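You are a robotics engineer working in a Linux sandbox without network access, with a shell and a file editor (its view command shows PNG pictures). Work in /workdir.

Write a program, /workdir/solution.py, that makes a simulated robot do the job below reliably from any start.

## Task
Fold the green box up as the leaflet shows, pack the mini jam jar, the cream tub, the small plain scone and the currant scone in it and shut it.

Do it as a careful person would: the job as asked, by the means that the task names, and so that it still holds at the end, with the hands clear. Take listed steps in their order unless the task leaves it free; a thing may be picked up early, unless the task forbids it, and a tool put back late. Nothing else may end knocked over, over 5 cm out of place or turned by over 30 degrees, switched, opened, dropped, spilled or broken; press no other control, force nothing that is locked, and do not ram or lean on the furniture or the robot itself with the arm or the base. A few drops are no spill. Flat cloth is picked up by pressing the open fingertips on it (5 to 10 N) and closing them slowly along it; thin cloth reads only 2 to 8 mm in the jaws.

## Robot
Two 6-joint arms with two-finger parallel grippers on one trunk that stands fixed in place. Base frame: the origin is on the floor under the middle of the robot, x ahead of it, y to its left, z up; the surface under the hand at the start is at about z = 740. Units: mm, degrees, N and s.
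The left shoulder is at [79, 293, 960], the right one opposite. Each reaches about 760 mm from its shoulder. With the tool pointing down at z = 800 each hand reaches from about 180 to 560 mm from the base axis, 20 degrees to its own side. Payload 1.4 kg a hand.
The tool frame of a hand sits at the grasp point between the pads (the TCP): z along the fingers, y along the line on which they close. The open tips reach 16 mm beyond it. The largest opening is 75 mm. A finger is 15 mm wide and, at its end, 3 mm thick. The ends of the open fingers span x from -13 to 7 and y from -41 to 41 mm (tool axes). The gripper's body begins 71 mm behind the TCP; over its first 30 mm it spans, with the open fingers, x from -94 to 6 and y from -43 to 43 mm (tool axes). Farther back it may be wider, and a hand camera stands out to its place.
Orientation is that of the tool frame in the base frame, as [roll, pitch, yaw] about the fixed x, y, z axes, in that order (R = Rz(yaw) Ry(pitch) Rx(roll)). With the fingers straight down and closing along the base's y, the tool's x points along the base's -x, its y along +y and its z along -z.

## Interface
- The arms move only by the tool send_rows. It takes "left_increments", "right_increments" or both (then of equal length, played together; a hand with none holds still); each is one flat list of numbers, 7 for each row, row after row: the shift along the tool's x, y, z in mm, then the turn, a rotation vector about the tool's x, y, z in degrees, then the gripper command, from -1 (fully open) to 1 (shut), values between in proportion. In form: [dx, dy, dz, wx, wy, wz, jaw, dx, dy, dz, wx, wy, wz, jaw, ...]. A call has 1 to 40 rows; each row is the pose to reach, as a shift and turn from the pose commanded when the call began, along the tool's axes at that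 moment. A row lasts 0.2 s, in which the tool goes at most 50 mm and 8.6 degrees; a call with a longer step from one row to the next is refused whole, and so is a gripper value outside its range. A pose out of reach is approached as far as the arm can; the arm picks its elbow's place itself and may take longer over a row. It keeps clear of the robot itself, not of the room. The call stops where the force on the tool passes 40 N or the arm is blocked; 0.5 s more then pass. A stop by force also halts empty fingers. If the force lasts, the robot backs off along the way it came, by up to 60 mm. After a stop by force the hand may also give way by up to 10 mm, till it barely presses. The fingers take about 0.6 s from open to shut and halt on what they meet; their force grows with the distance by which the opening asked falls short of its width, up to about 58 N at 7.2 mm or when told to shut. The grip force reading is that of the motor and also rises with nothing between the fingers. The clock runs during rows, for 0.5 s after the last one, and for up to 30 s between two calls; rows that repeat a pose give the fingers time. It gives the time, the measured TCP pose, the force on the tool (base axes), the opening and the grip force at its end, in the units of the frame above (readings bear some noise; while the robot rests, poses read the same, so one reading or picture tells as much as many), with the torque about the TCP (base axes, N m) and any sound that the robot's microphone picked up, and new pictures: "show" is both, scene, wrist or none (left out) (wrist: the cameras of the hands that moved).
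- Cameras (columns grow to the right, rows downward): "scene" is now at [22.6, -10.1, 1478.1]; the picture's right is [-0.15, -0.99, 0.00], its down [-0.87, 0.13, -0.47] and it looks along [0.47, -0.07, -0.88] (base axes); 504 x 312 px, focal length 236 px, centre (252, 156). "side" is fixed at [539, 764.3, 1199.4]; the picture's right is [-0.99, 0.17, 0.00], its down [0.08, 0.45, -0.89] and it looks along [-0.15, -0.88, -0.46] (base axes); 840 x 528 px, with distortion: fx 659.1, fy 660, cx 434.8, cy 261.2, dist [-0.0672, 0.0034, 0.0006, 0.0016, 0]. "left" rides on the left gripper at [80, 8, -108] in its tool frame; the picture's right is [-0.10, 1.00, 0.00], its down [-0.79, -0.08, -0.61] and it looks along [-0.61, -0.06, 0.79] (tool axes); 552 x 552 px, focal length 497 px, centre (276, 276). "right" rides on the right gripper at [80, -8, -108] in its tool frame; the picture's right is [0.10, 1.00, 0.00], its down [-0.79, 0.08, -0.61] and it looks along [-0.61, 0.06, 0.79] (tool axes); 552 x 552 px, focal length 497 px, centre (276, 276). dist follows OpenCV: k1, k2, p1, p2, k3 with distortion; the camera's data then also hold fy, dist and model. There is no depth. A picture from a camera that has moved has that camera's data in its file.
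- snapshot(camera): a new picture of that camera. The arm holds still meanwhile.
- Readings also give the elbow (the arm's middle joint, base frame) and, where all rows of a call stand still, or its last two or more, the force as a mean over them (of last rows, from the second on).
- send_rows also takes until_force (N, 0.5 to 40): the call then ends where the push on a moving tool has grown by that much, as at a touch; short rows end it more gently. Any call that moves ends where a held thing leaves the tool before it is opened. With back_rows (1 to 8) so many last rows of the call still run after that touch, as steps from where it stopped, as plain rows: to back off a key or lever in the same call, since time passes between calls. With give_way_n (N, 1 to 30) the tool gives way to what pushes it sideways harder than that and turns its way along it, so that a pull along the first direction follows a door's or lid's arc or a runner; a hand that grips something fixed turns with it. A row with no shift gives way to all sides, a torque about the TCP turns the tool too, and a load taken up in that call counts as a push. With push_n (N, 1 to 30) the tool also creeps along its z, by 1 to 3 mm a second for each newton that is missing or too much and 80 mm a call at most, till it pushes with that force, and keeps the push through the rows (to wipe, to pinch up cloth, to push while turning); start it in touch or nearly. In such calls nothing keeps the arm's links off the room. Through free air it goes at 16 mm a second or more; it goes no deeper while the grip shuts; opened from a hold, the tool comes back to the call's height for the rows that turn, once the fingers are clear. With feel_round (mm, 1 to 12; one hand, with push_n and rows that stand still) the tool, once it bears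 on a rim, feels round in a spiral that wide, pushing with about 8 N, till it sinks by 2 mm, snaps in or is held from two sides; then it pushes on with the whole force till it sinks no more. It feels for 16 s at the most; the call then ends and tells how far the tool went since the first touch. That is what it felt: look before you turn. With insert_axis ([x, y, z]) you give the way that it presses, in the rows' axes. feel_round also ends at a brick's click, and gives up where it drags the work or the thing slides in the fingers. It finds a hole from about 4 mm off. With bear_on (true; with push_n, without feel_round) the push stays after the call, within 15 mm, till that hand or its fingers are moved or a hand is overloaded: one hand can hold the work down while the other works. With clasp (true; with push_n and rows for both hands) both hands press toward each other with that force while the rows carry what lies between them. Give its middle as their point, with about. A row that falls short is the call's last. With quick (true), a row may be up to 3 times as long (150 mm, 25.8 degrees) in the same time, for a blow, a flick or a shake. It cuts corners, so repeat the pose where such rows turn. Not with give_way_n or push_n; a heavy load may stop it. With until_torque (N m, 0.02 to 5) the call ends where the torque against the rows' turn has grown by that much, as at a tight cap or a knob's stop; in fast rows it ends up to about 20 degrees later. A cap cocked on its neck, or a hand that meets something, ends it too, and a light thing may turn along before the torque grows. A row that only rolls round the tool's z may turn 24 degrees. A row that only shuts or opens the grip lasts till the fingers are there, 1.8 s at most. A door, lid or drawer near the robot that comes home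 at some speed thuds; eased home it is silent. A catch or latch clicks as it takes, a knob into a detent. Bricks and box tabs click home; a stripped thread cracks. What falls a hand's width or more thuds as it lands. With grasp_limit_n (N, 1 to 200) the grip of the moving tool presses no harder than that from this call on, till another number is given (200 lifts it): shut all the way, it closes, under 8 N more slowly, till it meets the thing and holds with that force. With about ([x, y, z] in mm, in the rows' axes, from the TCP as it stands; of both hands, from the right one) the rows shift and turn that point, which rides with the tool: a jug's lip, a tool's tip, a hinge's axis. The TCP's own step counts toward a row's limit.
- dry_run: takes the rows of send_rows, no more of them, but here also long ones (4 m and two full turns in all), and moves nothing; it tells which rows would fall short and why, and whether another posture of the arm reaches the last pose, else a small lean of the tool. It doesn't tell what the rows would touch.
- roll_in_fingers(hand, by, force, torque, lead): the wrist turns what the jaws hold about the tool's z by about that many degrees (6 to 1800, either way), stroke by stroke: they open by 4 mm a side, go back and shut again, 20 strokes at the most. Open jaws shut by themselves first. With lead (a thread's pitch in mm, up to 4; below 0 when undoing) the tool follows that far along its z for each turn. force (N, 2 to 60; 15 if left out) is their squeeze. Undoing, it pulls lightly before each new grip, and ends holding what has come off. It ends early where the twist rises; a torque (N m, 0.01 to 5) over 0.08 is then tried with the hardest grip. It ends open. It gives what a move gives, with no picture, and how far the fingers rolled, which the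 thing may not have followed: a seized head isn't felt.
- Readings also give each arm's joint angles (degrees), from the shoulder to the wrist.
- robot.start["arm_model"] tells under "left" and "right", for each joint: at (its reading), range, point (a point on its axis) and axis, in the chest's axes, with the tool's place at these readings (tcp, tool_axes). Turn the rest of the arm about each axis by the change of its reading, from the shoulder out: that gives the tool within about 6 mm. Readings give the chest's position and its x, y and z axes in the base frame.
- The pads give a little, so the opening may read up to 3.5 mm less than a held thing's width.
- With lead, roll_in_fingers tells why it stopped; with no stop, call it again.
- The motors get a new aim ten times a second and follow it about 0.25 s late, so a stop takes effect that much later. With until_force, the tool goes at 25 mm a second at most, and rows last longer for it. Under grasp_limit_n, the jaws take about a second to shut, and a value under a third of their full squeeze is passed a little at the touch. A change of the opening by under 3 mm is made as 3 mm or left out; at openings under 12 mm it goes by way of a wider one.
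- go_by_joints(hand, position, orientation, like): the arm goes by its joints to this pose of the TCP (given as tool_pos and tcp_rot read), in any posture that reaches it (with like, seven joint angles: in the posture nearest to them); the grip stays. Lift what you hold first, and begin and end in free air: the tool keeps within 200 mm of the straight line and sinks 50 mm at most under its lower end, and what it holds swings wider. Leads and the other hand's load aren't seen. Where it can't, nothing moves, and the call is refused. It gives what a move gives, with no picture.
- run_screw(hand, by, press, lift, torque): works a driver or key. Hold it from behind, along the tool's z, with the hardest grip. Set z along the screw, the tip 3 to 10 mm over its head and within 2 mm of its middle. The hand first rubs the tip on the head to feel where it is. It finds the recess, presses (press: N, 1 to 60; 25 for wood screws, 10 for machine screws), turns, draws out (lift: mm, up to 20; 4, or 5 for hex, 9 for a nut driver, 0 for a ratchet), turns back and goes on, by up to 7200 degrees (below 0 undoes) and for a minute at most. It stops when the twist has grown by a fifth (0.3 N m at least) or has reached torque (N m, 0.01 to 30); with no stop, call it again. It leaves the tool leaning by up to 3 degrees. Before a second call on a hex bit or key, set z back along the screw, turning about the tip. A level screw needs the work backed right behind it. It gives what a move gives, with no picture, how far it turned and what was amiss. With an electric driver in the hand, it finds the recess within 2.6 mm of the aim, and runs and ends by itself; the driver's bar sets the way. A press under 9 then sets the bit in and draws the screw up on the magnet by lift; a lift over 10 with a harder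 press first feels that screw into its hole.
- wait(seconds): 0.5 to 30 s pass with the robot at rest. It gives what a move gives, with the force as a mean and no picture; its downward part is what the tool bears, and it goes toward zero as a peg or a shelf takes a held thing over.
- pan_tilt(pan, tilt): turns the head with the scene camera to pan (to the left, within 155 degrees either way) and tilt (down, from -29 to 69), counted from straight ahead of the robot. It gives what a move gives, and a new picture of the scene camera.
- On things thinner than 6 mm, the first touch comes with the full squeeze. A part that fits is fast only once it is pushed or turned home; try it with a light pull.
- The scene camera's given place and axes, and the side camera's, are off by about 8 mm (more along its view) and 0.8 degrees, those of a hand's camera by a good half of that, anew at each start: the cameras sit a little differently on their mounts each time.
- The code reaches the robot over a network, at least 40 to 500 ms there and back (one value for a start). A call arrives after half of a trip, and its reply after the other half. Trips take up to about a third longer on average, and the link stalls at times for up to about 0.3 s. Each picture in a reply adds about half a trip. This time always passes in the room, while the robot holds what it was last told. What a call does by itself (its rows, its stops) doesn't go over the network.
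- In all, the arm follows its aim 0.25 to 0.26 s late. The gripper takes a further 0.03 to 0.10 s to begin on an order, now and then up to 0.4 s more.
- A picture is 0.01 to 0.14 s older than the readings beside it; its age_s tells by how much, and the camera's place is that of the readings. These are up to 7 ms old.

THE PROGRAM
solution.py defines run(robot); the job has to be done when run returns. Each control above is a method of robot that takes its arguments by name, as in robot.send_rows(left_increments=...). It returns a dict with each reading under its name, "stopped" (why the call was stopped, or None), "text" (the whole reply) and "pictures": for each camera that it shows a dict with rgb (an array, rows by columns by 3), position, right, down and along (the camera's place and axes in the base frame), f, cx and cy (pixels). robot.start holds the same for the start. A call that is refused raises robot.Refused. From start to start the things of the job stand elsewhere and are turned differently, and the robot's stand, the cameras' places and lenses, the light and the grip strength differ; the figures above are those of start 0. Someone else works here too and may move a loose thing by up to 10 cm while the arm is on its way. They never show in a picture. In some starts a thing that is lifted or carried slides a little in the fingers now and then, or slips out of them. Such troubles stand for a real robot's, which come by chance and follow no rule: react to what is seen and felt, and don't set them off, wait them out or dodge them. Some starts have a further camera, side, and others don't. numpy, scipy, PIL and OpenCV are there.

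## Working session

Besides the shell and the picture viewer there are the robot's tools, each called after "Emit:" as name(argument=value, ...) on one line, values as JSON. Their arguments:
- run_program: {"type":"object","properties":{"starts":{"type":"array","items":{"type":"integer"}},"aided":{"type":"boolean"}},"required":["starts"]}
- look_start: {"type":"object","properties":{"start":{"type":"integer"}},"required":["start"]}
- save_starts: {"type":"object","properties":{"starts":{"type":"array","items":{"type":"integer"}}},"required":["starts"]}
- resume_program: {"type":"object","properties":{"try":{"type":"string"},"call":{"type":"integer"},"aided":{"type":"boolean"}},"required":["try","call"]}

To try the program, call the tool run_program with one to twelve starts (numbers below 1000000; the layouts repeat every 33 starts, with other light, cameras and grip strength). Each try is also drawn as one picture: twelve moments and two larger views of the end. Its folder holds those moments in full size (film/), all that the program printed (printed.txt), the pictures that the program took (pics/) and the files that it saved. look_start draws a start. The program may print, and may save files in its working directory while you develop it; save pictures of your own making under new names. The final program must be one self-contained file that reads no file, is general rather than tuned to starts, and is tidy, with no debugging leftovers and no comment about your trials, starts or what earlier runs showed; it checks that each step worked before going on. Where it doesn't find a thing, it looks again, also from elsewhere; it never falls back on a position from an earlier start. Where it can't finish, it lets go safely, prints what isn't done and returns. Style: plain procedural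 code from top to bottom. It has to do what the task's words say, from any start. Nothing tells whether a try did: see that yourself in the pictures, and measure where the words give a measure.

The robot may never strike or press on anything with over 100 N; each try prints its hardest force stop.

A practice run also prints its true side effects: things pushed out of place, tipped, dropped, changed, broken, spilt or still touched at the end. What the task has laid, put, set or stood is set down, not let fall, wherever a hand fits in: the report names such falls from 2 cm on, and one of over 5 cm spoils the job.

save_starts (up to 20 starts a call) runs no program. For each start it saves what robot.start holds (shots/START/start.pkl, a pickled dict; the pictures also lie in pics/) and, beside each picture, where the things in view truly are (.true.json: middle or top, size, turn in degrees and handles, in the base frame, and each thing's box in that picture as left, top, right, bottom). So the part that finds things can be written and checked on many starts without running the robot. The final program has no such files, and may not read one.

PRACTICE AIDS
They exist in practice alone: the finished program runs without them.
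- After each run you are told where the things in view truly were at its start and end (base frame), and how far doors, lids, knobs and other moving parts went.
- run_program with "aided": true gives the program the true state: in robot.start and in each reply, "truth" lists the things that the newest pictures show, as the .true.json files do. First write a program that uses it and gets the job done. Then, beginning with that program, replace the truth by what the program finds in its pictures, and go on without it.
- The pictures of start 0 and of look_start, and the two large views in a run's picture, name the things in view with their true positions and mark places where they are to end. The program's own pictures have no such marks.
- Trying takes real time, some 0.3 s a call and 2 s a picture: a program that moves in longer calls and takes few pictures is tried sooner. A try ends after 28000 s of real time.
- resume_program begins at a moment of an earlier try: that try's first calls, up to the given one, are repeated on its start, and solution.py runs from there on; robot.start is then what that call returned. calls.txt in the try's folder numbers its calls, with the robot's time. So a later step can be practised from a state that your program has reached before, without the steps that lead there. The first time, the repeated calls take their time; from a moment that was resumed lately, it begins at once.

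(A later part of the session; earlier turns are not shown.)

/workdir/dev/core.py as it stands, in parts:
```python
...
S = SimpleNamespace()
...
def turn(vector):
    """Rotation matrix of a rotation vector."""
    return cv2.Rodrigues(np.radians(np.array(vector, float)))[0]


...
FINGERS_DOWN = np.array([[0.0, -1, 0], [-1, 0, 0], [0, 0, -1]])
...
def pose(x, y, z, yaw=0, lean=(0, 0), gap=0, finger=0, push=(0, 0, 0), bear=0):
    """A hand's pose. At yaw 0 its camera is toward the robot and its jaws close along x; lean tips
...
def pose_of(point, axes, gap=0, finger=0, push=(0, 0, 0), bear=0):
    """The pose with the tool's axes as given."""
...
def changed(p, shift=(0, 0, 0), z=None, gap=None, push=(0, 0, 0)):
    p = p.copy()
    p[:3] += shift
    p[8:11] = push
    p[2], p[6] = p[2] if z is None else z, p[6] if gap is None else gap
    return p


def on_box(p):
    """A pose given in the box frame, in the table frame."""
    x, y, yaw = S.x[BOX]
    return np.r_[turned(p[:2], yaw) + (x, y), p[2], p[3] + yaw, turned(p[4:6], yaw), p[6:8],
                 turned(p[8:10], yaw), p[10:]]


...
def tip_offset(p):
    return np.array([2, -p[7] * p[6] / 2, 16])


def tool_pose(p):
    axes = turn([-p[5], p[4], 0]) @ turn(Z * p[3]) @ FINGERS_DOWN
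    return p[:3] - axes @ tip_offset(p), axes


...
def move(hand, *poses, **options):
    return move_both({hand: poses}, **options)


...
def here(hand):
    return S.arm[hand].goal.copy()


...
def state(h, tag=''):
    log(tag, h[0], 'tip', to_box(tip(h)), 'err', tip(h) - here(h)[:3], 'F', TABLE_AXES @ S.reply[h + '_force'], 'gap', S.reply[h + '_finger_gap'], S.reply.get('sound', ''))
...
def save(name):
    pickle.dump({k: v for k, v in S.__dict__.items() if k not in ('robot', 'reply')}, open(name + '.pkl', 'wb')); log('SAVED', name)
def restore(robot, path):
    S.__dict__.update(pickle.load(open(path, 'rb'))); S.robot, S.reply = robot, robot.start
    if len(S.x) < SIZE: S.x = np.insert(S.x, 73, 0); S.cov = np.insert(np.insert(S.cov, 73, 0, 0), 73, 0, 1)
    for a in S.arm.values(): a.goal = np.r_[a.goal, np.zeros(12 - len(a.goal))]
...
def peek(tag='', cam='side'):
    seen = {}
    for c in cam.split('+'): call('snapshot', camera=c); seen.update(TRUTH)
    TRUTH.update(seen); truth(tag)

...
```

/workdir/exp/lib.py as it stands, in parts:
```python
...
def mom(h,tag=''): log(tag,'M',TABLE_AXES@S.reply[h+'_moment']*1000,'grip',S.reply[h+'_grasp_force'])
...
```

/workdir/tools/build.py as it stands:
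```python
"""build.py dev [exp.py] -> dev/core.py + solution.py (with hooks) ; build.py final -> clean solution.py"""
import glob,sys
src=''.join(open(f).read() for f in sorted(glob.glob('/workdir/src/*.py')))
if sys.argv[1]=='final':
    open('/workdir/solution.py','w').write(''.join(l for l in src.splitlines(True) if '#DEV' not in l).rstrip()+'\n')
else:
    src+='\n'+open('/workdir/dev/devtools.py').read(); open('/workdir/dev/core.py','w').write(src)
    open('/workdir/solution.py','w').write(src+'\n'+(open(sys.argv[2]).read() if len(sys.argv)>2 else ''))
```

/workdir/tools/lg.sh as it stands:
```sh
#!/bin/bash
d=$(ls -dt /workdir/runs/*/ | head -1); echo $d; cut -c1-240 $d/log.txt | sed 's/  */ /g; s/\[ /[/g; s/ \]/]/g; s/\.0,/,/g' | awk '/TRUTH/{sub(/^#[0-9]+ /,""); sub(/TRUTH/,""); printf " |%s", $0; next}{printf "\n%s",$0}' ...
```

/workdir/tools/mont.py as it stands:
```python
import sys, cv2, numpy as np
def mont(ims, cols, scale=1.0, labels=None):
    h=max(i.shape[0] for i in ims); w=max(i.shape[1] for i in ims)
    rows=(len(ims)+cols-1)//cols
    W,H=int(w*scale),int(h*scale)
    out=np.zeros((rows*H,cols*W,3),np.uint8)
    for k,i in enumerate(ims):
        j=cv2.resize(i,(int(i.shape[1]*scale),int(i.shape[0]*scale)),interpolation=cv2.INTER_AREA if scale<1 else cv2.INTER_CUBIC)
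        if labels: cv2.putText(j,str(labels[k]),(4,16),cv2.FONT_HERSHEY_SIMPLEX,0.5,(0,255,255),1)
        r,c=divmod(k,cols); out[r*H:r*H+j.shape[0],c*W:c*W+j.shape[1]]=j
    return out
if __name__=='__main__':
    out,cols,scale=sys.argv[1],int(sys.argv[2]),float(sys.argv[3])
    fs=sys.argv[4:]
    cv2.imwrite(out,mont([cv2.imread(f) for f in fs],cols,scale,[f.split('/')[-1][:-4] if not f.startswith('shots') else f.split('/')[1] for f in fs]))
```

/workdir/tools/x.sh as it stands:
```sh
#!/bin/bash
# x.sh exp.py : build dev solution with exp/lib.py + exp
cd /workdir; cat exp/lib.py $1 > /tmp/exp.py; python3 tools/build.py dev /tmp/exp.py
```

Emit:
resume_program(try="048_start2", call=234, aided=true)

```text
start 2: the program ran to its end; ended at 489 s after 50 calls; force stops 0; side effects: tea box left back ear is still touched; tea box right inner is still touched; picture: runs/054_start2/film.png
truly, at the start (base frame, mm): green box middle [388.0, -44.0, 742.0], turned -90.0 degrees; mini jam jar middle [568.0, -282.0, 761.0], turned -25.0 degrees; green box inside top [392.0, -44.0, 743.0], turned -90.0 degrees; cream tub middle [515.0, -431.0, 757.0], turned -10.0 degrees; small plain scone middle [658.0, 192.0, 758.0], turned 87.0 degrees; currant scone middle [363.0, 282.0, 758.0], turned 44.0 degrees; green box right front ear middle [295.0, -171.0, 742.0], turned to -0.0 degrees (shut 90.0, open 0.0); green box left front ear middle [295.0, 84.0, 742.0], turned to -0.0 degrees (shut 90.0, open 0.0); green box right outer wall middle [389.0, -180.0, 742.0], turned to 0.0 degrees (shut 90.0, open 0.0); green box right wall top middle [389.0, -216.0, 742.0], turned to -0.0 degrees (shut 90.0, open 0.0); green box right inner wall middle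 [389.0, -252.0, 742.0], turned to -0.0 degrees (shut 90.0, open 0.0); green box front wall middle [294.0, -44.0, 742.0], turned to -0.0 degrees (shut 90.0, open 0.0); green box left outer wall middle [388.0, 93.0, 742.0], turned to 0.0 degrees (shut 90.0, open 0.0); green box right back ear middle [482.0, -171.0, 742.0], turned to -0.0 degrees (shut 90.0, open 0.0); green box left wall top middle [388.0, 129.0, 742.0], turned to -0.0 degrees (shut 90.0, open 0.0); green box left inner wall middle [388.0, 165.0, 742.0], turned to -0.0 degrees (shut 90.0, open 0.0)
truly, at the end (base frame, mm): green box middle [382.0, 9.0, 741.0], turned -88.0 degrees; mini jam jar middle [579.0, -227.0, 761.0], turned -31.0 degrees; green box inside top [386.0, 9.0, 743.0], turned -88.0 degrees; cream tub middle [515.0, -431.0, 757.0], turned -10.0 degrees; small plain scone middle [658.0, 192.0, 758.0], turned 87.0 degrees; currant scone middle [554.0, 257.0, 758.0], turned 42.0 degrees; green box left back ear middle [415.0, 111.0, 775.0], turned to 89.3 degrees (shut 90.0, open 0.0); green box left outer wall middle [377.0, 137.0, 764.0], turned to 42.3 degrees (shut 90.0, open 0.0); green box left front ear middle [344.0, 105.0, 774.0], turned to 95.1 degrees (shut 90.0, open 0.0); green box left wall top middle [376.0, 164.0, 788.0], turned to 1.2 degrees (shut 90.0, open 0.0); green box right inner wall middle [387.0, -102.0, 817.0], turned to 37.2 degrees (shut 90.0, open 0.0); green box right front ear middle [352.0, -92.0, 774.0], turned to 89.3 degrees (shut 90.0, open 0.0); green box right wall top middle [388.0, -131.0, 798.0], turned to 59.3 degrees (shut 90.0, open 0.0); green box left inner wall middle [375.0, 189.0, 813.0], turned to 1.3 degrees (shut 90.0, open 0.0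); green box right outer wall middle [388.0, -113.0, 768.0], turned to 53.9 degrees (shut 90.0, open 0.0); green box left lid wing middle [449.0, 129.0, 868.0], turned to 0.0 degrees (shut 90.0, open 0.0)
truly, parts that move: green box right front ear turns from 90 (shut) to 0 (open) degrees: -0 at the start, -0 to 94.8 on the way, 89.3 at the end; green box left front ear turns from 90 (shut) to 0 (open) degrees: -0 at the start, -0 to 95.2 on the way, 95.1 at the end; green box right outer wall turns from 90 (shut) to 0 (open) degrees: 0 at the start, 0 to 90.5 on the way, 53.9 at the end; green box right wall top turns from 90 (shut) to 0 (open) degrees: -0 at the start, -0 to 96.2 on the way, 59.3 at the end; green box right inner wall turns from 90 (shut) to 0 (open) degrees: -0 at the start, -0 to 68.8 on the way, 37.2 at the end; green box front wall turns from 90 (shut) to 0 (open) degrees: -0 at the start, -0 to 91.5 on the way, 88.8 at the end; green box left outer wall turns from 90 (shut) to 0 (open) degrees: 0 at the start, 0 to 88.5 on the way, 42.3 at the end; green box right back ear turns from 90 (shut) to 0 (open) degrees: -0 at the start, -0 to 93.4 on the way, 89.5 at the end
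```

```bash
cd /workdir; tools/lg.sh | sed 's/lIn=1 //; s/lTo=1 //; s/lOu=4. //' | cut -c1-260
```

```text
/workdir/runs/054_start2/
 |cheat  Fr=88 lFrEa=95 rBaEa=89 rFrEa=95 rIn=1 rOu=40 rTo=1 (-8, 386, 742, 1, 0)
#239 grasp l tip [-100.6 77.7 53.5] err [-1. -0.3 2.8] F [-0.9 -4.5 0.3] gap 2.2 
#240 88 l tip [-103.4 29.6 38.7] err [-3.8 -0.3 -3.9] F [-0.4 3.4 2.8] gap 2.2  | Fr=90 lBaEa=89 lFrEa=95 rBaEa=89 rFrEa=95 rOu=40 (-8, 385, 743, 2, 2) |back  Fr=88 lBaEa=90 lFrEa=95 lIn=1 lOu=42 lTo=1 rFrEa=95 rIn=1 rOu=40 rTo=1 (-8, 385, 742, 2, 0)
#247 grasp l tip [-100.9 71.7 54.1] err [-1.3 0.8 1.6] F [-1.8 -2.8 0.9] gap 2.2 
#248 89 l tip [-103.6 30.1 39.5] err [-4. 0.8 -2.5] F [1.1 5.1 0.4] gap 2.2  | Fr=90 lBaEa=89 lFrEa=95 rBaEa=89 rFrEa=95 rOu=40 (-9, 385, 743, 2, 2)
#250 pressed l tip [-107.6 24.9 35.] err [-8. -4.5 -7.1] F [-1.7 1.1 13.7] gap 2.2  | Fr=89 lBaEa=89 lFrEa=95 rBaEa=89 rFrEa=95 rOu=40 (-10, 383, 741, 3, 0) |cheat  Ba=85 Fr=89 lBaEa=89 lFrEa=95 lIn=1 lOu=42 lTo=1 rIn=1 (-10, 383, 741, 3, 0)
#257 SAVED d
#258 start r tip [194.7 -5.8 60.5] err [-0.1 -0.8 -0.4] F [2.2 2.1 -1.4] gap 43.4  | Ba=85 lBaEa=89 lFrEa=95 rIn=1 rOu=40 rTo=1 (-9, 383, 741, 3, 0)
#260 (65, 4) r tip [149.8 -5.4 99.5] err [-0.7 -0.4 -0.2] F [2.2 2.6 -2.8] gap 43.2  | lBaEa=89 lFrEa=95 rFrEa=95 rIn=1 rOu=65 rTo=2 (-9, 383, 741, 3, 0)
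#263 (90, 25) r tip [89.4 -4.7 108.4] err [-0.8 0.3 0.] F [1.1 -0.8 -0.6] gap 50.8  | lBaEa=89 lFrEa=95 rBaEa=92 rFrEa=95 rIn=10 rOu=90 rTo=12 (-9, 383, 741, 3, 0)
#266 (90, 60) r tip [69.7 -3.7 93.3] err [0.4 1.3 -0.3] F [2.6 -2.1 2.5] gap 50.9  | lBaEa=89 lFrEa=95 rBaEa=92 rFrEa=95 rIn=13 rOu=90 rTo=44 (-9, 383, 741, 3, 0)
#269 (90, 90) r tip [62.3 -4. 71.3] err [1.4 1.1 -1.7] F [1.7 -1.1 3.] gap 50.9  | lBaEa=89 lFrEa=95 rBaEa=92 rFrEa=95 rIn=11 rOu=90 rTo=80 (-9, 383, 741, 3, 0)
#272 (90, 105) r tip [65. -4.1 60.7] err [4.2 1.1 -1.3] F [1.3 -2.3 4.3] gap 48.1  | lBaEa=89 lFrEa=95 rBaEa=92 rFrEa=95 rIn=15 rOu=89 rTo=94 (-9, 383, 741, 3, 0)
#275 (90, 125) r tip [71.3 -3.9 48.3] err [6.4 1.4 -1.8] F [1.1 -2.1 3.5] gap 41.8  | lBaEa=89 lFrEa=95 rBaEa=90 rFrEa=91 rIn=38 rOu=89 rTo=96 (-9, 383, 741, 3, 0)
#278 (90, 150) r tip [77.1 -3.4 40.4] err [1.8 1.7 2.1] F [2.3 -3.7 3.] gap 29.9  | lBaEa=89 lFrEa=95 rBaEa=90 rFrEa=90 rIn=54 rOu=89 rTo=96 (-9, 383, 741, 3, 0)
#280 SAVED rr
#281 pinch r tip [92.9 -4.3 39.] err [-2.8 0.6 7.5] F [7.9 -4. 6.] gap 17.5  | lBaEa=89 lFrEa=95 rBaEa=90 rFrEa=90 rIn=69 rOu=89 rTo=94 (-9, 383, 741, 3, 0)
#282 SAVED e |rel  lBaEa=89 lFrEa=95 rFrEa=89 rIn=37 rOu=54 rTo=59 (-9, 382, 741, 2, 0)
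#284 SAVED f
```

```bash
cd /workdir
cat > exp/e7.py <<'E'
def run(robot):
    restore(robot,'/workdir/runs/054_start2/rr.pkl'); h='right'
    W=lambda z,gap,x=None,F=0: on_box(pose_of((105,-4,z),turn(X*32)@FINGERS_DOWN,gap,1,(0,0,-F)))
    p=here(h); place,axes=tool_pose(p); p[7]=1; p[:3]=place+axes@tip_offset(p); S.arm[h].goal=p; state(h,'at')
    for z,g in ((39,24),(43,18),(47,13)):
        move(h,W(z,g),W(z,g),W(z,g),step=6,spin=4,grasp_limit_n=10); state(h,(z,g)); mom(h); peek()
    move(h,*[W(49,0)]*5); state(h,'pinch10'); mom(h); peek()
    move(h,W(43,0,F=8),W(40,0,F=15),step=6); state(h,'down'); peek(); save('e')
    move(h,*[W(40,0,F=15)]*4,grasp_limit_n=200); state(h,'pinch'); peek()
    move(h,W(42,0),W(42,30),W(42,30),W(42,30),step=10); state(h,'open'); peek()
    move(h,changed(W(42,36),(6,-40,80)),step=20); peek('','side+scene+right'); save('f')
E
tools/x.sh exp/e7.py; python3 dev/fake.py | tail -3
```

```text
fake ok 298
```

Emit:
resume_program(try="054_start2", call=280, aided=true)

```text
start 2: the program ran to its end; ended at 505 s after 18 calls; force stops 0; side effects: tea box left back ear is still touched; picture: runs/055_start2/film.png
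truly, at the start (base frame, mm): green box middle [388.0, -44.0, 742.0], turned -90.0 degrees; mini jam jar middle [568.0, -282.0, 761.0], turned -25.0 degrees; green box inside top [392.0, -44.0, 743.0], turned -90.0 degrees; cream tub middle [515.0, -431.0, 757.0], turned -10.0 degrees; small plain scone middle [658.0, 192.0, 758.0], turned 87.0 degrees; currant scone middle [363.0, 282.0, 758.0], turned 44.0 degrees; green box right front ear middle [295.0, -171.0, 742.0], turned to -0.0 degrees (shut 90.0, open 0.0); green box left front ear middle [295.0, 84.0, 742.0], turned to -0.0 degrees (shut 90.0, open 0.0); green box right outer wall middle [389.0, -180.0, 742.0], turned to 0.0 degrees (shut 90.0, open 0.0); green box right wall top middle [389.0, -216.0, 742.0], turned to -0.0 degrees (shut 90.0, open 0.0); green box right inner wall middle [389.0, -252.0, 742.0], turned to -0.0 degrees (shut 90.0, open 0.0); green box front wall middle [294.0, -44.0, 742.0], turned to -0.0 degrees (shut 90.0, open 0.0); green box left outer wall middle [388.0, 93.0, 742.0], turned to 0.0 degrees (shut 90.0, open 0.0); green box right back ear middle [482.0, -171.0, 742.0], turned to -0.0 degrees (shut 90.0, open 0.0); green box left wall top middle [388.0, 129.0, 742.0], turned to -0.0 degrees (shut 90.0, open 0.0); green box left inner wall middle [388.0, 165.0, 742.0], turned to -0.0 degrees (shut 90.0, open 0.0)
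truly, at the end (base frame, mm): green box middle [378.0, 10.0, 742.0], turned -90.0 degrees; mini jam jar middle [579.0, -227.0, 761.0], turned -31.0 degrees; green box inside top [382.0, 10.0, 743.0], turned -90.0 degrees; cream tub middle [515.0, -431.0, 757.0], turned -10.0 degrees; small plain scone middle [658.0, 192.0, 758.0], turned 87.0 degrees; currant scone middle [554.0, 257.0, 758.0], turned 42.0 degrees; green box left back ear middle [414.0, 109.0, 775.0], turned to 91.6 degrees (shut 90.0, open 0.0); green box left outer wall middle [378.0, 138.0, 764.0], turned to 42.1 degrees (shut 90.0, open 0.0); green box left front ear middle [343.0, 108.0, 774.0], turned to 95.0 degrees (shut 90.0, open 0.0); green box left wall top middle [378.0, 165.0, 788.0], turned to 1.2 degrees (shut 90.0, open 0.0); green box right inner wall middle [378.0, -104.0, 815.0], turned to 43.7 degrees (shut 90.0, open 0.0); green box left inner wall middle [378.0, 191.0, 813.0], turned to 1.2 degrees (shut 90.0, open 0.0); green box left lid wing middle [449.0, 127.0, 868.0], turned to 0.0 degrees (shut 90.0, open 0.0); green box right front ear middle [343.0, -90.0, 774.0], turned to 89.3 degrees (shut 90.0, open 0.0); green box right wall top middle [378.0, -133.0, 797.0], turned to 56.7 degrees (shut 90.0, open 0.0); green box back wall middle [442.0, 10.0, 775.0], turned to 85.9 degrees (shut 90.0, open 0.0)
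truly, parts that move: green box right front ear turns from 90 (shut) to 0 (open) degrees: -0 at the start, -0 to 94.7 on the way, 89.3 at the end; green box left front ear turns from 90 (shut) to 0 (open) degrees: -0 at the start, -0 to 95.1 on the way, 95 at the end; green box right outer wall turns from 90 (shut) to 0 (open) degrees: 0 at the start, 0 to 90.5 on the way, 88.6 at the end; green box right wall top turns from 90 (shut) to 0 (open) degrees: -0 at the start, -0 to 96.4 on the way, 56.7 at the end; green box right inner wall turns from 90 (shut) to 0 (open) degrees: -0 at the start, -0 to 78.1 on the way, 43.7 at the end; green box front wall turns from 90 (shut) to 0 (open) degrees: -0 at the start, -0 to 90.3 on the way, 88.8 at the end; green box left outer wall turns from 90 (shut) to 0 (open) degrees: 0 at the start, 0 to 42.4 on the way, 42.1 at the end; green box right back ear turns from 90 (shut) to 0 (open) degrees: -0 at the start, -0 to 93.4 on the way, 89.4 at the end
```

```bash
cd /workdir; tools/lg.sh | sed 's/lIn=1 //; s/lTo=1 //; s/lOu=4. //; s/lBaEa=.. lFrEa=.. //' | cut -c1-260
```

```text
/workdir/runs/055_start2/
#280 at r tip [107.2 -3.1 37.7] err [2.1 2. 2.5] F [0. -2.3 2.7] gap 29.9 
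#281 (39, 24) r tip [103. -4.2 39.6] err [-2. -0.3 0.6] F [2.7 -1.2 -0.1] gap 23.4 
#281 M [50. 160. 40.] grip 2.6 | rBaEa=90 rFrEa=90 rIn=60 rOu=89 rTo=96 (-9, 383, 742, 3, 0)
#283 (43, 18) r tip [101.4 -5.3 41.1] err [-3.6 -1.5 -1.9] F [-1.3 0.8 -0.6] gap 18.7 
#283 M [90. 90. -30.] grip 8.6 | rBaEa=90 rFrEa=90 rIn=67 rOu=89 rTo=95 (-10, 382, 742, 2, 0)
#285 (47, 13) r tip [99.1 -6. 43.] err [-5.8 -2.3 -4.] F [-2.2 1.8 -3.6] gap 18.5 
#285 M [60. 40. -80.] grip 6.9 | rBaEa=90 rFrEa=90 rIn=67 rOu=89 rTo=95 (-9, 382, 743, 2, 1)
#287 pinch10 r tip [93.6 -4.6 46.8] err [-11.3 -1.2 -2.2] F [-4.4 1.8 -3.2] gap 18.4 
#287 M [60. 130. -60.] grip 6.0 | rBaEa=90 rFrEa=90 rIn=67 rOu=89 rTo=95 (-9, 382, 745, 2, 2)
#289 down r tip [96.1 -9.5 39.1] err [-8.6 -5.9 -0.9] F [-1.5 -1.7 15.7] gap 18.5  | rBaEa=90 rFrEa=90 rIn=67 rOu=89 rTo=95 (-8, 381, 741, 2, 0)
#290 SAVED e
#291 pinch r tip [97. -9.4 38.6] err [-7.8 -5.8 -1.4] F [1.2 -2.8 19.2] gap 16.0  | rBaEa=90 rFrEa=90 rIn=78 rOu=89 rTo=88 (-8, 381, 741, 2, 0)
#293 open r tip [104.4 -3.3 44.9] err [-0.6 0.6 2.9] F [2.7 -2.3 1.6] gap 30.1  | rBaEa=89 rFrEa=90 rIn=62 rOu=89 rTo=83 (-8, 382, 742, 2, 0) | Ba=86 lBaEa=92 lFrEa=95 lIn=1 lOu=42 lTo=1 rFrEa=89 rIn=44 rTo=57 (-10, 378, 742, 0, 0)
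#298 SAVED f
```

```bash
cd /workdir; cat > exp/e7.py <<'E'
def run(robot):
    restore(robot,'/workdir/runs/054_start2/rr.pkl'); h='right'
    W=lambda z,gap,x=105,F=0: on_box(pose_of((x,-4,z),turn(X*30)@FINGERS_DOWN,gap,1,(0,0,-F)))
    p=here(h); place,axes=tool_pose(p); p[7]=1; p[:3]=place+axes@tip_offset(p); S.arm[h].goal=p; state(h,'at')
    move(h,W(25,36),W(10,38),W(9,38),step=6,spin=4); state(h,'deep'); mom(h); peek()
    move(h,*[W(9,0)]*6,grasp_limit_n=200); state(h,'pinch'); mom(h); peek(); save('e')
    move(h,W(9,30),W(9,30),W(9,30),step=10); state(h,'open'); peek()
    move(h,changed(W(12,36,118),(0,0,0)),changed(W(12,36,118),(0,-45,90)),step=20); peek('','side+scene+right'); save('f')
E
tools/x.sh exp/e7.py; python3 dev/fake.py | tail -3
```

```text
fake ok 290
```

Emit:
resume_program(try="054_start2", call=280, aided=true)

```text
start 2: the program ran to its end; ended at 496 s after 10 calls; force stops 0; side effects: tea box left back ear is still touched; picture: runs/056_start2/film.png
truly, at the start (base frame, mm): green box middle [388.0, -44.0, 742.0], turned -90.0 degrees; mini jam jar middle [568.0, -282.0, 761.0], turned -25.0 degrees; green box inside top [392.0, -44.0, 743.0], turned -90.0 degrees; cream tub middle [515.0, -431.0, 757.0], turned -10.0 degrees; small plain scone middle [658.0, 192.0, 758.0], turned 87.0 degrees; currant scone middle [363.0, 282.0, 758.0], turned 44.0 degrees; green box right front ear middle [295.0, -171.0, 742.0], turned to -0.0 degrees (shut 90.0, open 0.0); green box left front ear middle [295.0, 84.0, 742.0], turned to -0.0 degrees (shut 90.0, open 0.0); green box right outer wall middle [389.0, -180.0, 742.0], turned to 0.0 degrees (shut 90.0, open 0.0); green box right wall top middle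 [389.0, -216.0, 742.0], turned to -0.0 degrees (shut 90.0, open 0.0); green box right inner wall middle [389.0, -252.0, 742.0], turned to -0.0 degrees (shut 90.0, open 0.0); green box front wall middle [294.0, -44.0, 742.0], turned to -0.0 degrees (shut 90.0, open 0.0); green box left outer wall middle [388.0, 93.0, 742.0], turned to 0.0 degrees (shut 90.0, open 0.0); green box right back ear middle [482.0, -171.0, 742.0], turned to -0.0 degrees (shut 90.0, open 0.0); green box left wall top middle [388.0, 129.0, 742.0], turned to -0.0 degrees (shut 90.0, open 0.0); green box left inner wall middle [388.0, 165.0, 742.0], turned to -0.0 degrees (shut 90.0, open 0.0)
truly, at the end (base frame, mm): green box middle [383.0, 9.0, 741.0], turned -87.0 degrees; mini jam jar middle [579.0, -227.0, 761.0], turned -31.0 degrees; green box inside top [387.0, 9.0, 743.0], turned -87.0 degrees; cream tub middle [515.0, -431.0, 757.0], turned -10.0 degrees; small plain scone middle [658.0, 192.0, 758.0], turned 87.0 degrees; currant scone middle [554.0, 257.0, 758.0], turned 42.0 degrees; green box left back ear middle [415.0, 111.0, 775.0], turned to 89.2 degrees (shut 90.0, open 0.0); green box left outer wall middle [377.0, 137.0, 764.0], turned to 41.8 degrees (shut 90.0, open 0.0); green box left front ear middle [344.0, 105.0, 774.0], turned to 95.0 degrees (shut 90.0, open 0.0); green box left wall top middle [376.0, 164.0, 788.0], turned to 1.2 degrees (shut 90.0, open 0.0); green box right wall top middle [387.0, -91.0, 809.0], turned to 69.4 degrees (shut 90.0, open 0.0); green box left inner wall middle [375.0, 190.0, 813.0], turned to 1.2 degrees (shut 90.0, open 0.0); green box right front ear middle [353.0, -92.0, 774.0], turned to 89.6 degrees (shut 90.0, open 0.0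); green box left lid wing middle [449.0, 129.0, 868.0], turned to 0.0 degrees (shut 90.0, open 0.0); green box right inner wall middle [387.0, -87.0, 777.0], turned to 109.2 degrees (shut 90.0, open 0.0); green box right outer wall middle [388.0, -94.0, 775.0], turned to 89.9 degrees (shut 90.0, open 0.0)
truly, parts that move: green box right front ear turns from 90 (shut) to 0 (open) degrees: -0 at the start, -0 to 89.6 on the way, 89.6 at the end; green box left front ear turns from 90 (shut) to 0 (open) degrees: -0 at the start, -0 to 95.1 on the way, 95 at the end; green box right outer wall turns from 90 (shut) to 0 (open) degrees: 0 at the start, 0 to 89.9 on the way, 89.9 at the end; green box right wall top turns from 90 (shut) to 0 (open) degrees: -0 at the start, -0 to 96.2 on the way, 69.4 at the end; green box right inner wall turns from 90 (shut) to 0 (open) degrees: -0 at the start, -0 to 110 on the way, 109.2 at the end; green box front wall turns from 90 (shut) to 0 (open) degrees: -0 at the start, -0 to -0 on the way, -0 at the end; green box left outer wall turns from 90 (shut) to 0 (open) degrees: 0 at the start, 0 to 42.3 on the way, 41.8 at the end; green box right back ear turns from 90 (shut) to 0 (open) degrees: -0 at the start, -0 to -0 on the way, -0 at the end
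```

```bash
cd /workdir; tools/lg.sh | sed 's/lIn=1 //; s/lTo=1 //; s/lOu=4. //; s/lBaEa=.. lFrEa=.. //' | cut -c1-260
```

```text
/workdir/runs/056_start2/
#280 at r tip [107.2 -3.1 37.7] err [2.1 2. 2.5] F [0. -2.3 2.7] gap 29.9 
#281 deep r tip [103.3 1.5 14.4] err [-2. 5.4 5.4] F [0.5 0.6 3.2] gap 36.4 
#281 M [-40. 20. 20.] grip 1.3 | rFrEa=90 rIn=59 rOu=89 rTo=96 (-9, 383, 741, 3, 0)
#283 pinch r tip [97.5 1.7 15.1] err [-7.8 5.3 6.1] F [-4.9 2.8 0.2] gap 8.8 
#283 M [-460. -790. -310.] grip 47.4 | rFrEa=90 rIn=110 rOu=90 rTo=70 (-9, 383, 741, 3, 0)
#284 SAVED e
#285 open r tip [105.1 -3.5 9.9] err [0.1 0.5 0.9] F [2.1 -1.2 0.3] gap 29.9  | rFrEa=90 rIn=109 rOu=90 rTo=69 (-9, 383, 741, 3, 0) | lBaEa=89 lFrEa=95 lIn=1 lOu=42 lTo=1 rFrEa=90 rIn=109 rOu=90 rTo=69 (-9, 383, 741, 3, 0)
#290 SAVED f
```

```bash
cd /workdir
cat > exp/e7.py <<'E'
def run(robot):
    restore(robot,'/workdir/runs/056_start2/f.pkl'); h='right'
    T=lambda z,F=0: on_box(pose(98,0,z,80,(0,-5),0,0,(0,0,-F)))
    move(h,T(120),T(80),T(72),step=15); state(h,'over'); peek('','right')
    for F in (8,15,22,29,34):
        move(h,T(70,F),step=6); state(h,F); peek()
    move(h,T(72),T(110),step=15); peek('','side+scene'); save('g')
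    move(h,on_box(pose(60,-10,130,-40,(-5,-20),75)),step=25); peek('','right')
E
tools/x.sh exp/e7.py; python3 dev/fake.py | tail -3
```

```text
fake ok 307
```

Emit:
resume_program(try="056_start2", call=290, aided=true)

```text
start 2: the program ran to its end; ended at 522 s after 17 calls; force stops 0; side effects: tea box left back ear is still touched; picture: runs/057_start2/film.png
truly, at the start (base frame, mm): green box middle [388.0, -44.0, 742.0], turned -90.0 degrees; mini jam jar middle [568.0, -282.0, 761.0], turned -25.0 degrees; green box inside top [392.0, -44.0, 743.0], turned -90.0 degrees; cream tub middle [515.0, -431.0, 757.0], turned -10.0 degrees; small plain scone middle [658.0, 192.0, 758.0], turned 87.0 degrees; currant scone middle [363.0, 282.0, 758.0], turned 44.0 degrees; green box right front ear middle [295.0, -171.0, 742.0], turned to -0.0 degrees (shut 90.0, open 0.0); green box left front ear middle [295.0, 84.0, 742.0], turned to -0.0 degrees (shut 90.0, open 0.0); green box right outer wall middle [389.0, -180.0, 742.0], turned to 0.0 degrees (shut 90.0, open 0.0); green box right wall top middle [389.0, -216.0, 742.0], turned to -0.0 degrees (shut 90.0, open 0.0); green box right inner wall middle [389.0, -252.0, 742.0], turned to -0.0 degrees (shut 90.0, open 0.0); green box front wall middle [294.0, -44.0, 742.0], turned to -0.0 degrees (shut 90.0, open 0.0); green box left outer wall middle [388.0, 93.0, 742.0], turned to 0.0 degrees (shut 90.0, open 0.0); green box right back ear middle [482.0, -171.0, 742.0], turned to -0.0 degrees (shut 90.0, open 0.0); green box left wall top middle [388.0, 129.0, 742.0], turned to -0.0 degrees (shut 90.0, open 0.0); green box left inner wall middle [388.0, 165.0, 742.0], turned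 to -0.0 degrees (shut 90.0, open 0.0)
truly, at the end (base frame, mm): green box middle [383.0, 9.0, 741.0], turned -87.0 degrees; mini jam jar middle [579.0, -227.0, 761.0], turned -31.0 degrees; green box inside top [387.0, 9.0, 743.0], turned -87.0 degrees; cream tub middle [515.0, -431.0, 757.0], turned -10.0 degrees; small plain scone middle [658.0, 192.0, 758.0], turned 87.0 degrees; currant scone middle [554.0, 257.0, 758.0], turned 42.0 degrees; green box left back ear middle [414.0, 111.0, 775.0], turned to 89.2 degrees (shut 90.0, open 0.0); green box left outer wall middle [377.0, 137.0, 764.0], turned to 41.8 degrees (shut 90.0, open 0.0); green box left front ear middle [344.0, 105.0, 774.0], turned to 95.0 degrees (shut 90.0, open 0.0); green box left wall top middle [376.0, 164.0, 788.0], turned to 1.2 degrees (shut 90.0, open 0.0); green box left inner wall middle [375.0, 190.0, 813.0], turned to 1.2 degrees (shut 90.0, open 0.0); green box right wall top middle [387.0, -91.0, 809.0], turned to 69.7 degrees (shut 90.0, open 0.0); green box left lid wing middle [448.0, 129.0, 868.0], turned to 0.0 degrees (shut 90.0, open 0.0); green box right lid wing middle [459.0, -104.0, 868.0], turned to 0.3 degrees (shut 90.0, open 0.0); green box back wall middle [447.0, 12.0, 775.0], turned to 85.9 degrees (shut 90.0, open 0.0); green box lid middle [454.0, 12.0, 867.0], turned to -0.4 degrees (shut 90.0, open 0.0)
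truly, parts that move: green box right front ear turns from 90 (shut) to 0 (open) degrees: -0 at the start, -0 to 89.6 on the way, 89.6 at the end; green box left front ear turns from 90 (shut) to 0 (open) degrees: -0 at the start, -0 to 95.1 on the way, 95 at the end; green box right outer wall turns from 90 (shut) to 0 (open) degrees: 0 at the start, 0 to 89.9 on the way, 89.8 at the end; green box right wall top turns from 90 (shut) to 0 (open) degrees: -0 at the start, -0 to 96.2 on the way, 69.7 at the end; green box right inner wall turns from 90 (shut) to 0 (open) degrees: -0 at the start, -0 to 110 on the way, 108.4 at the end; green box front wall turns from 90 (shut) to 0 (open) degrees: -0 at the start, -0 to -0 on the way, -0 at the end; green box left outer wall turns from 90 (shut) to 0 (open) degrees: 0 at the start, 0 to 42.3 on the way, 41.8 at the end; green box right back ear turns from 90 (shut) to 0 (open) degrees: -0 at the start, -0 to 89.6 on the way, 89.6 at the end
```

```bash
cd /workdir; tools/lg.sh | sed 's/lIn=1 //; s/lTo=1 //; s/lOu=4. //; s/lBaEa=.. lFrEa=.. //' | cut -c1-260; d=$(ls -dt runs/*/ | head -1); python3 tools/mont.py view/a.png 2 1.2 $d/pics/*right.png
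```

```text
/workdir/runs/057_start2/
#291 over r tip [96.8 -0.7 72.7] err [-1.1 -0.8 0.7] F [2.6 -1.1 2.2] gap 0.0  | rBaEa=90 rFrEa=90 rIn=109 rOu=90 rTo=70 (-9, 383, 741, 3, 0)
#293 8 r tip [97.3 -0.9 72.] err [-0.7 -0.9 2.] F [0.9 -0.4 10.] gap 0.0  | rBaEa=90 rFrEa=90 rIn=109 rOu=90 rTo=70 (-9, 383, 741, 3, 0)
#295 15 r tip [97.4 -1.4 71.6] err [-0.5 -1.4 1.6] F [-0.6 1.9 18.] gap 0.0  | rBaEa=90 rFrEa=90 rIn=108 rOu=90 rTo=70 (-9, 383, 741, 3, 0)
#297 22 r tip [97.8 -1.9 71.1] err [-0.1 -1.9 1.1] F [2.1 -1.7 24.3] gap 0.0  | rBaEa=90 rFrEa=90 rIn=108 rOu=90 rTo=70 (-9, 383, 741, 3, 0)
#299 29 r tip [99.8 -5.3 65.6] err [2.1 -5.2 -4.4] F [0.1 -0.4 29.5] gap 0.0  | rBaEa=90 rFrEa=90 rIn=108 rOu=90 rTo=70 (-9, 383, 741, 3, 0)
#301 34 r tip [99.8 -5.8 65.4] err [2.1 -5.7 -4.6] F [0.6 1.8 33.7] gap 0.0  | rBaEa=90 rFrEa=90 rIn=108 rOu=90 rTo=70 (-9, 383, 741, 3, 0) | lBaEa=89 lFrEa=95 lIn=1 lOu=42 lTo=1 rFrEa=90 rIn=108 rOu=90 rTo=70 (-9, 383, 742, 3, 0)
#305 SAVED g | Ba=86 rTo=70 (-9, 383, 741, 3, 0)
```

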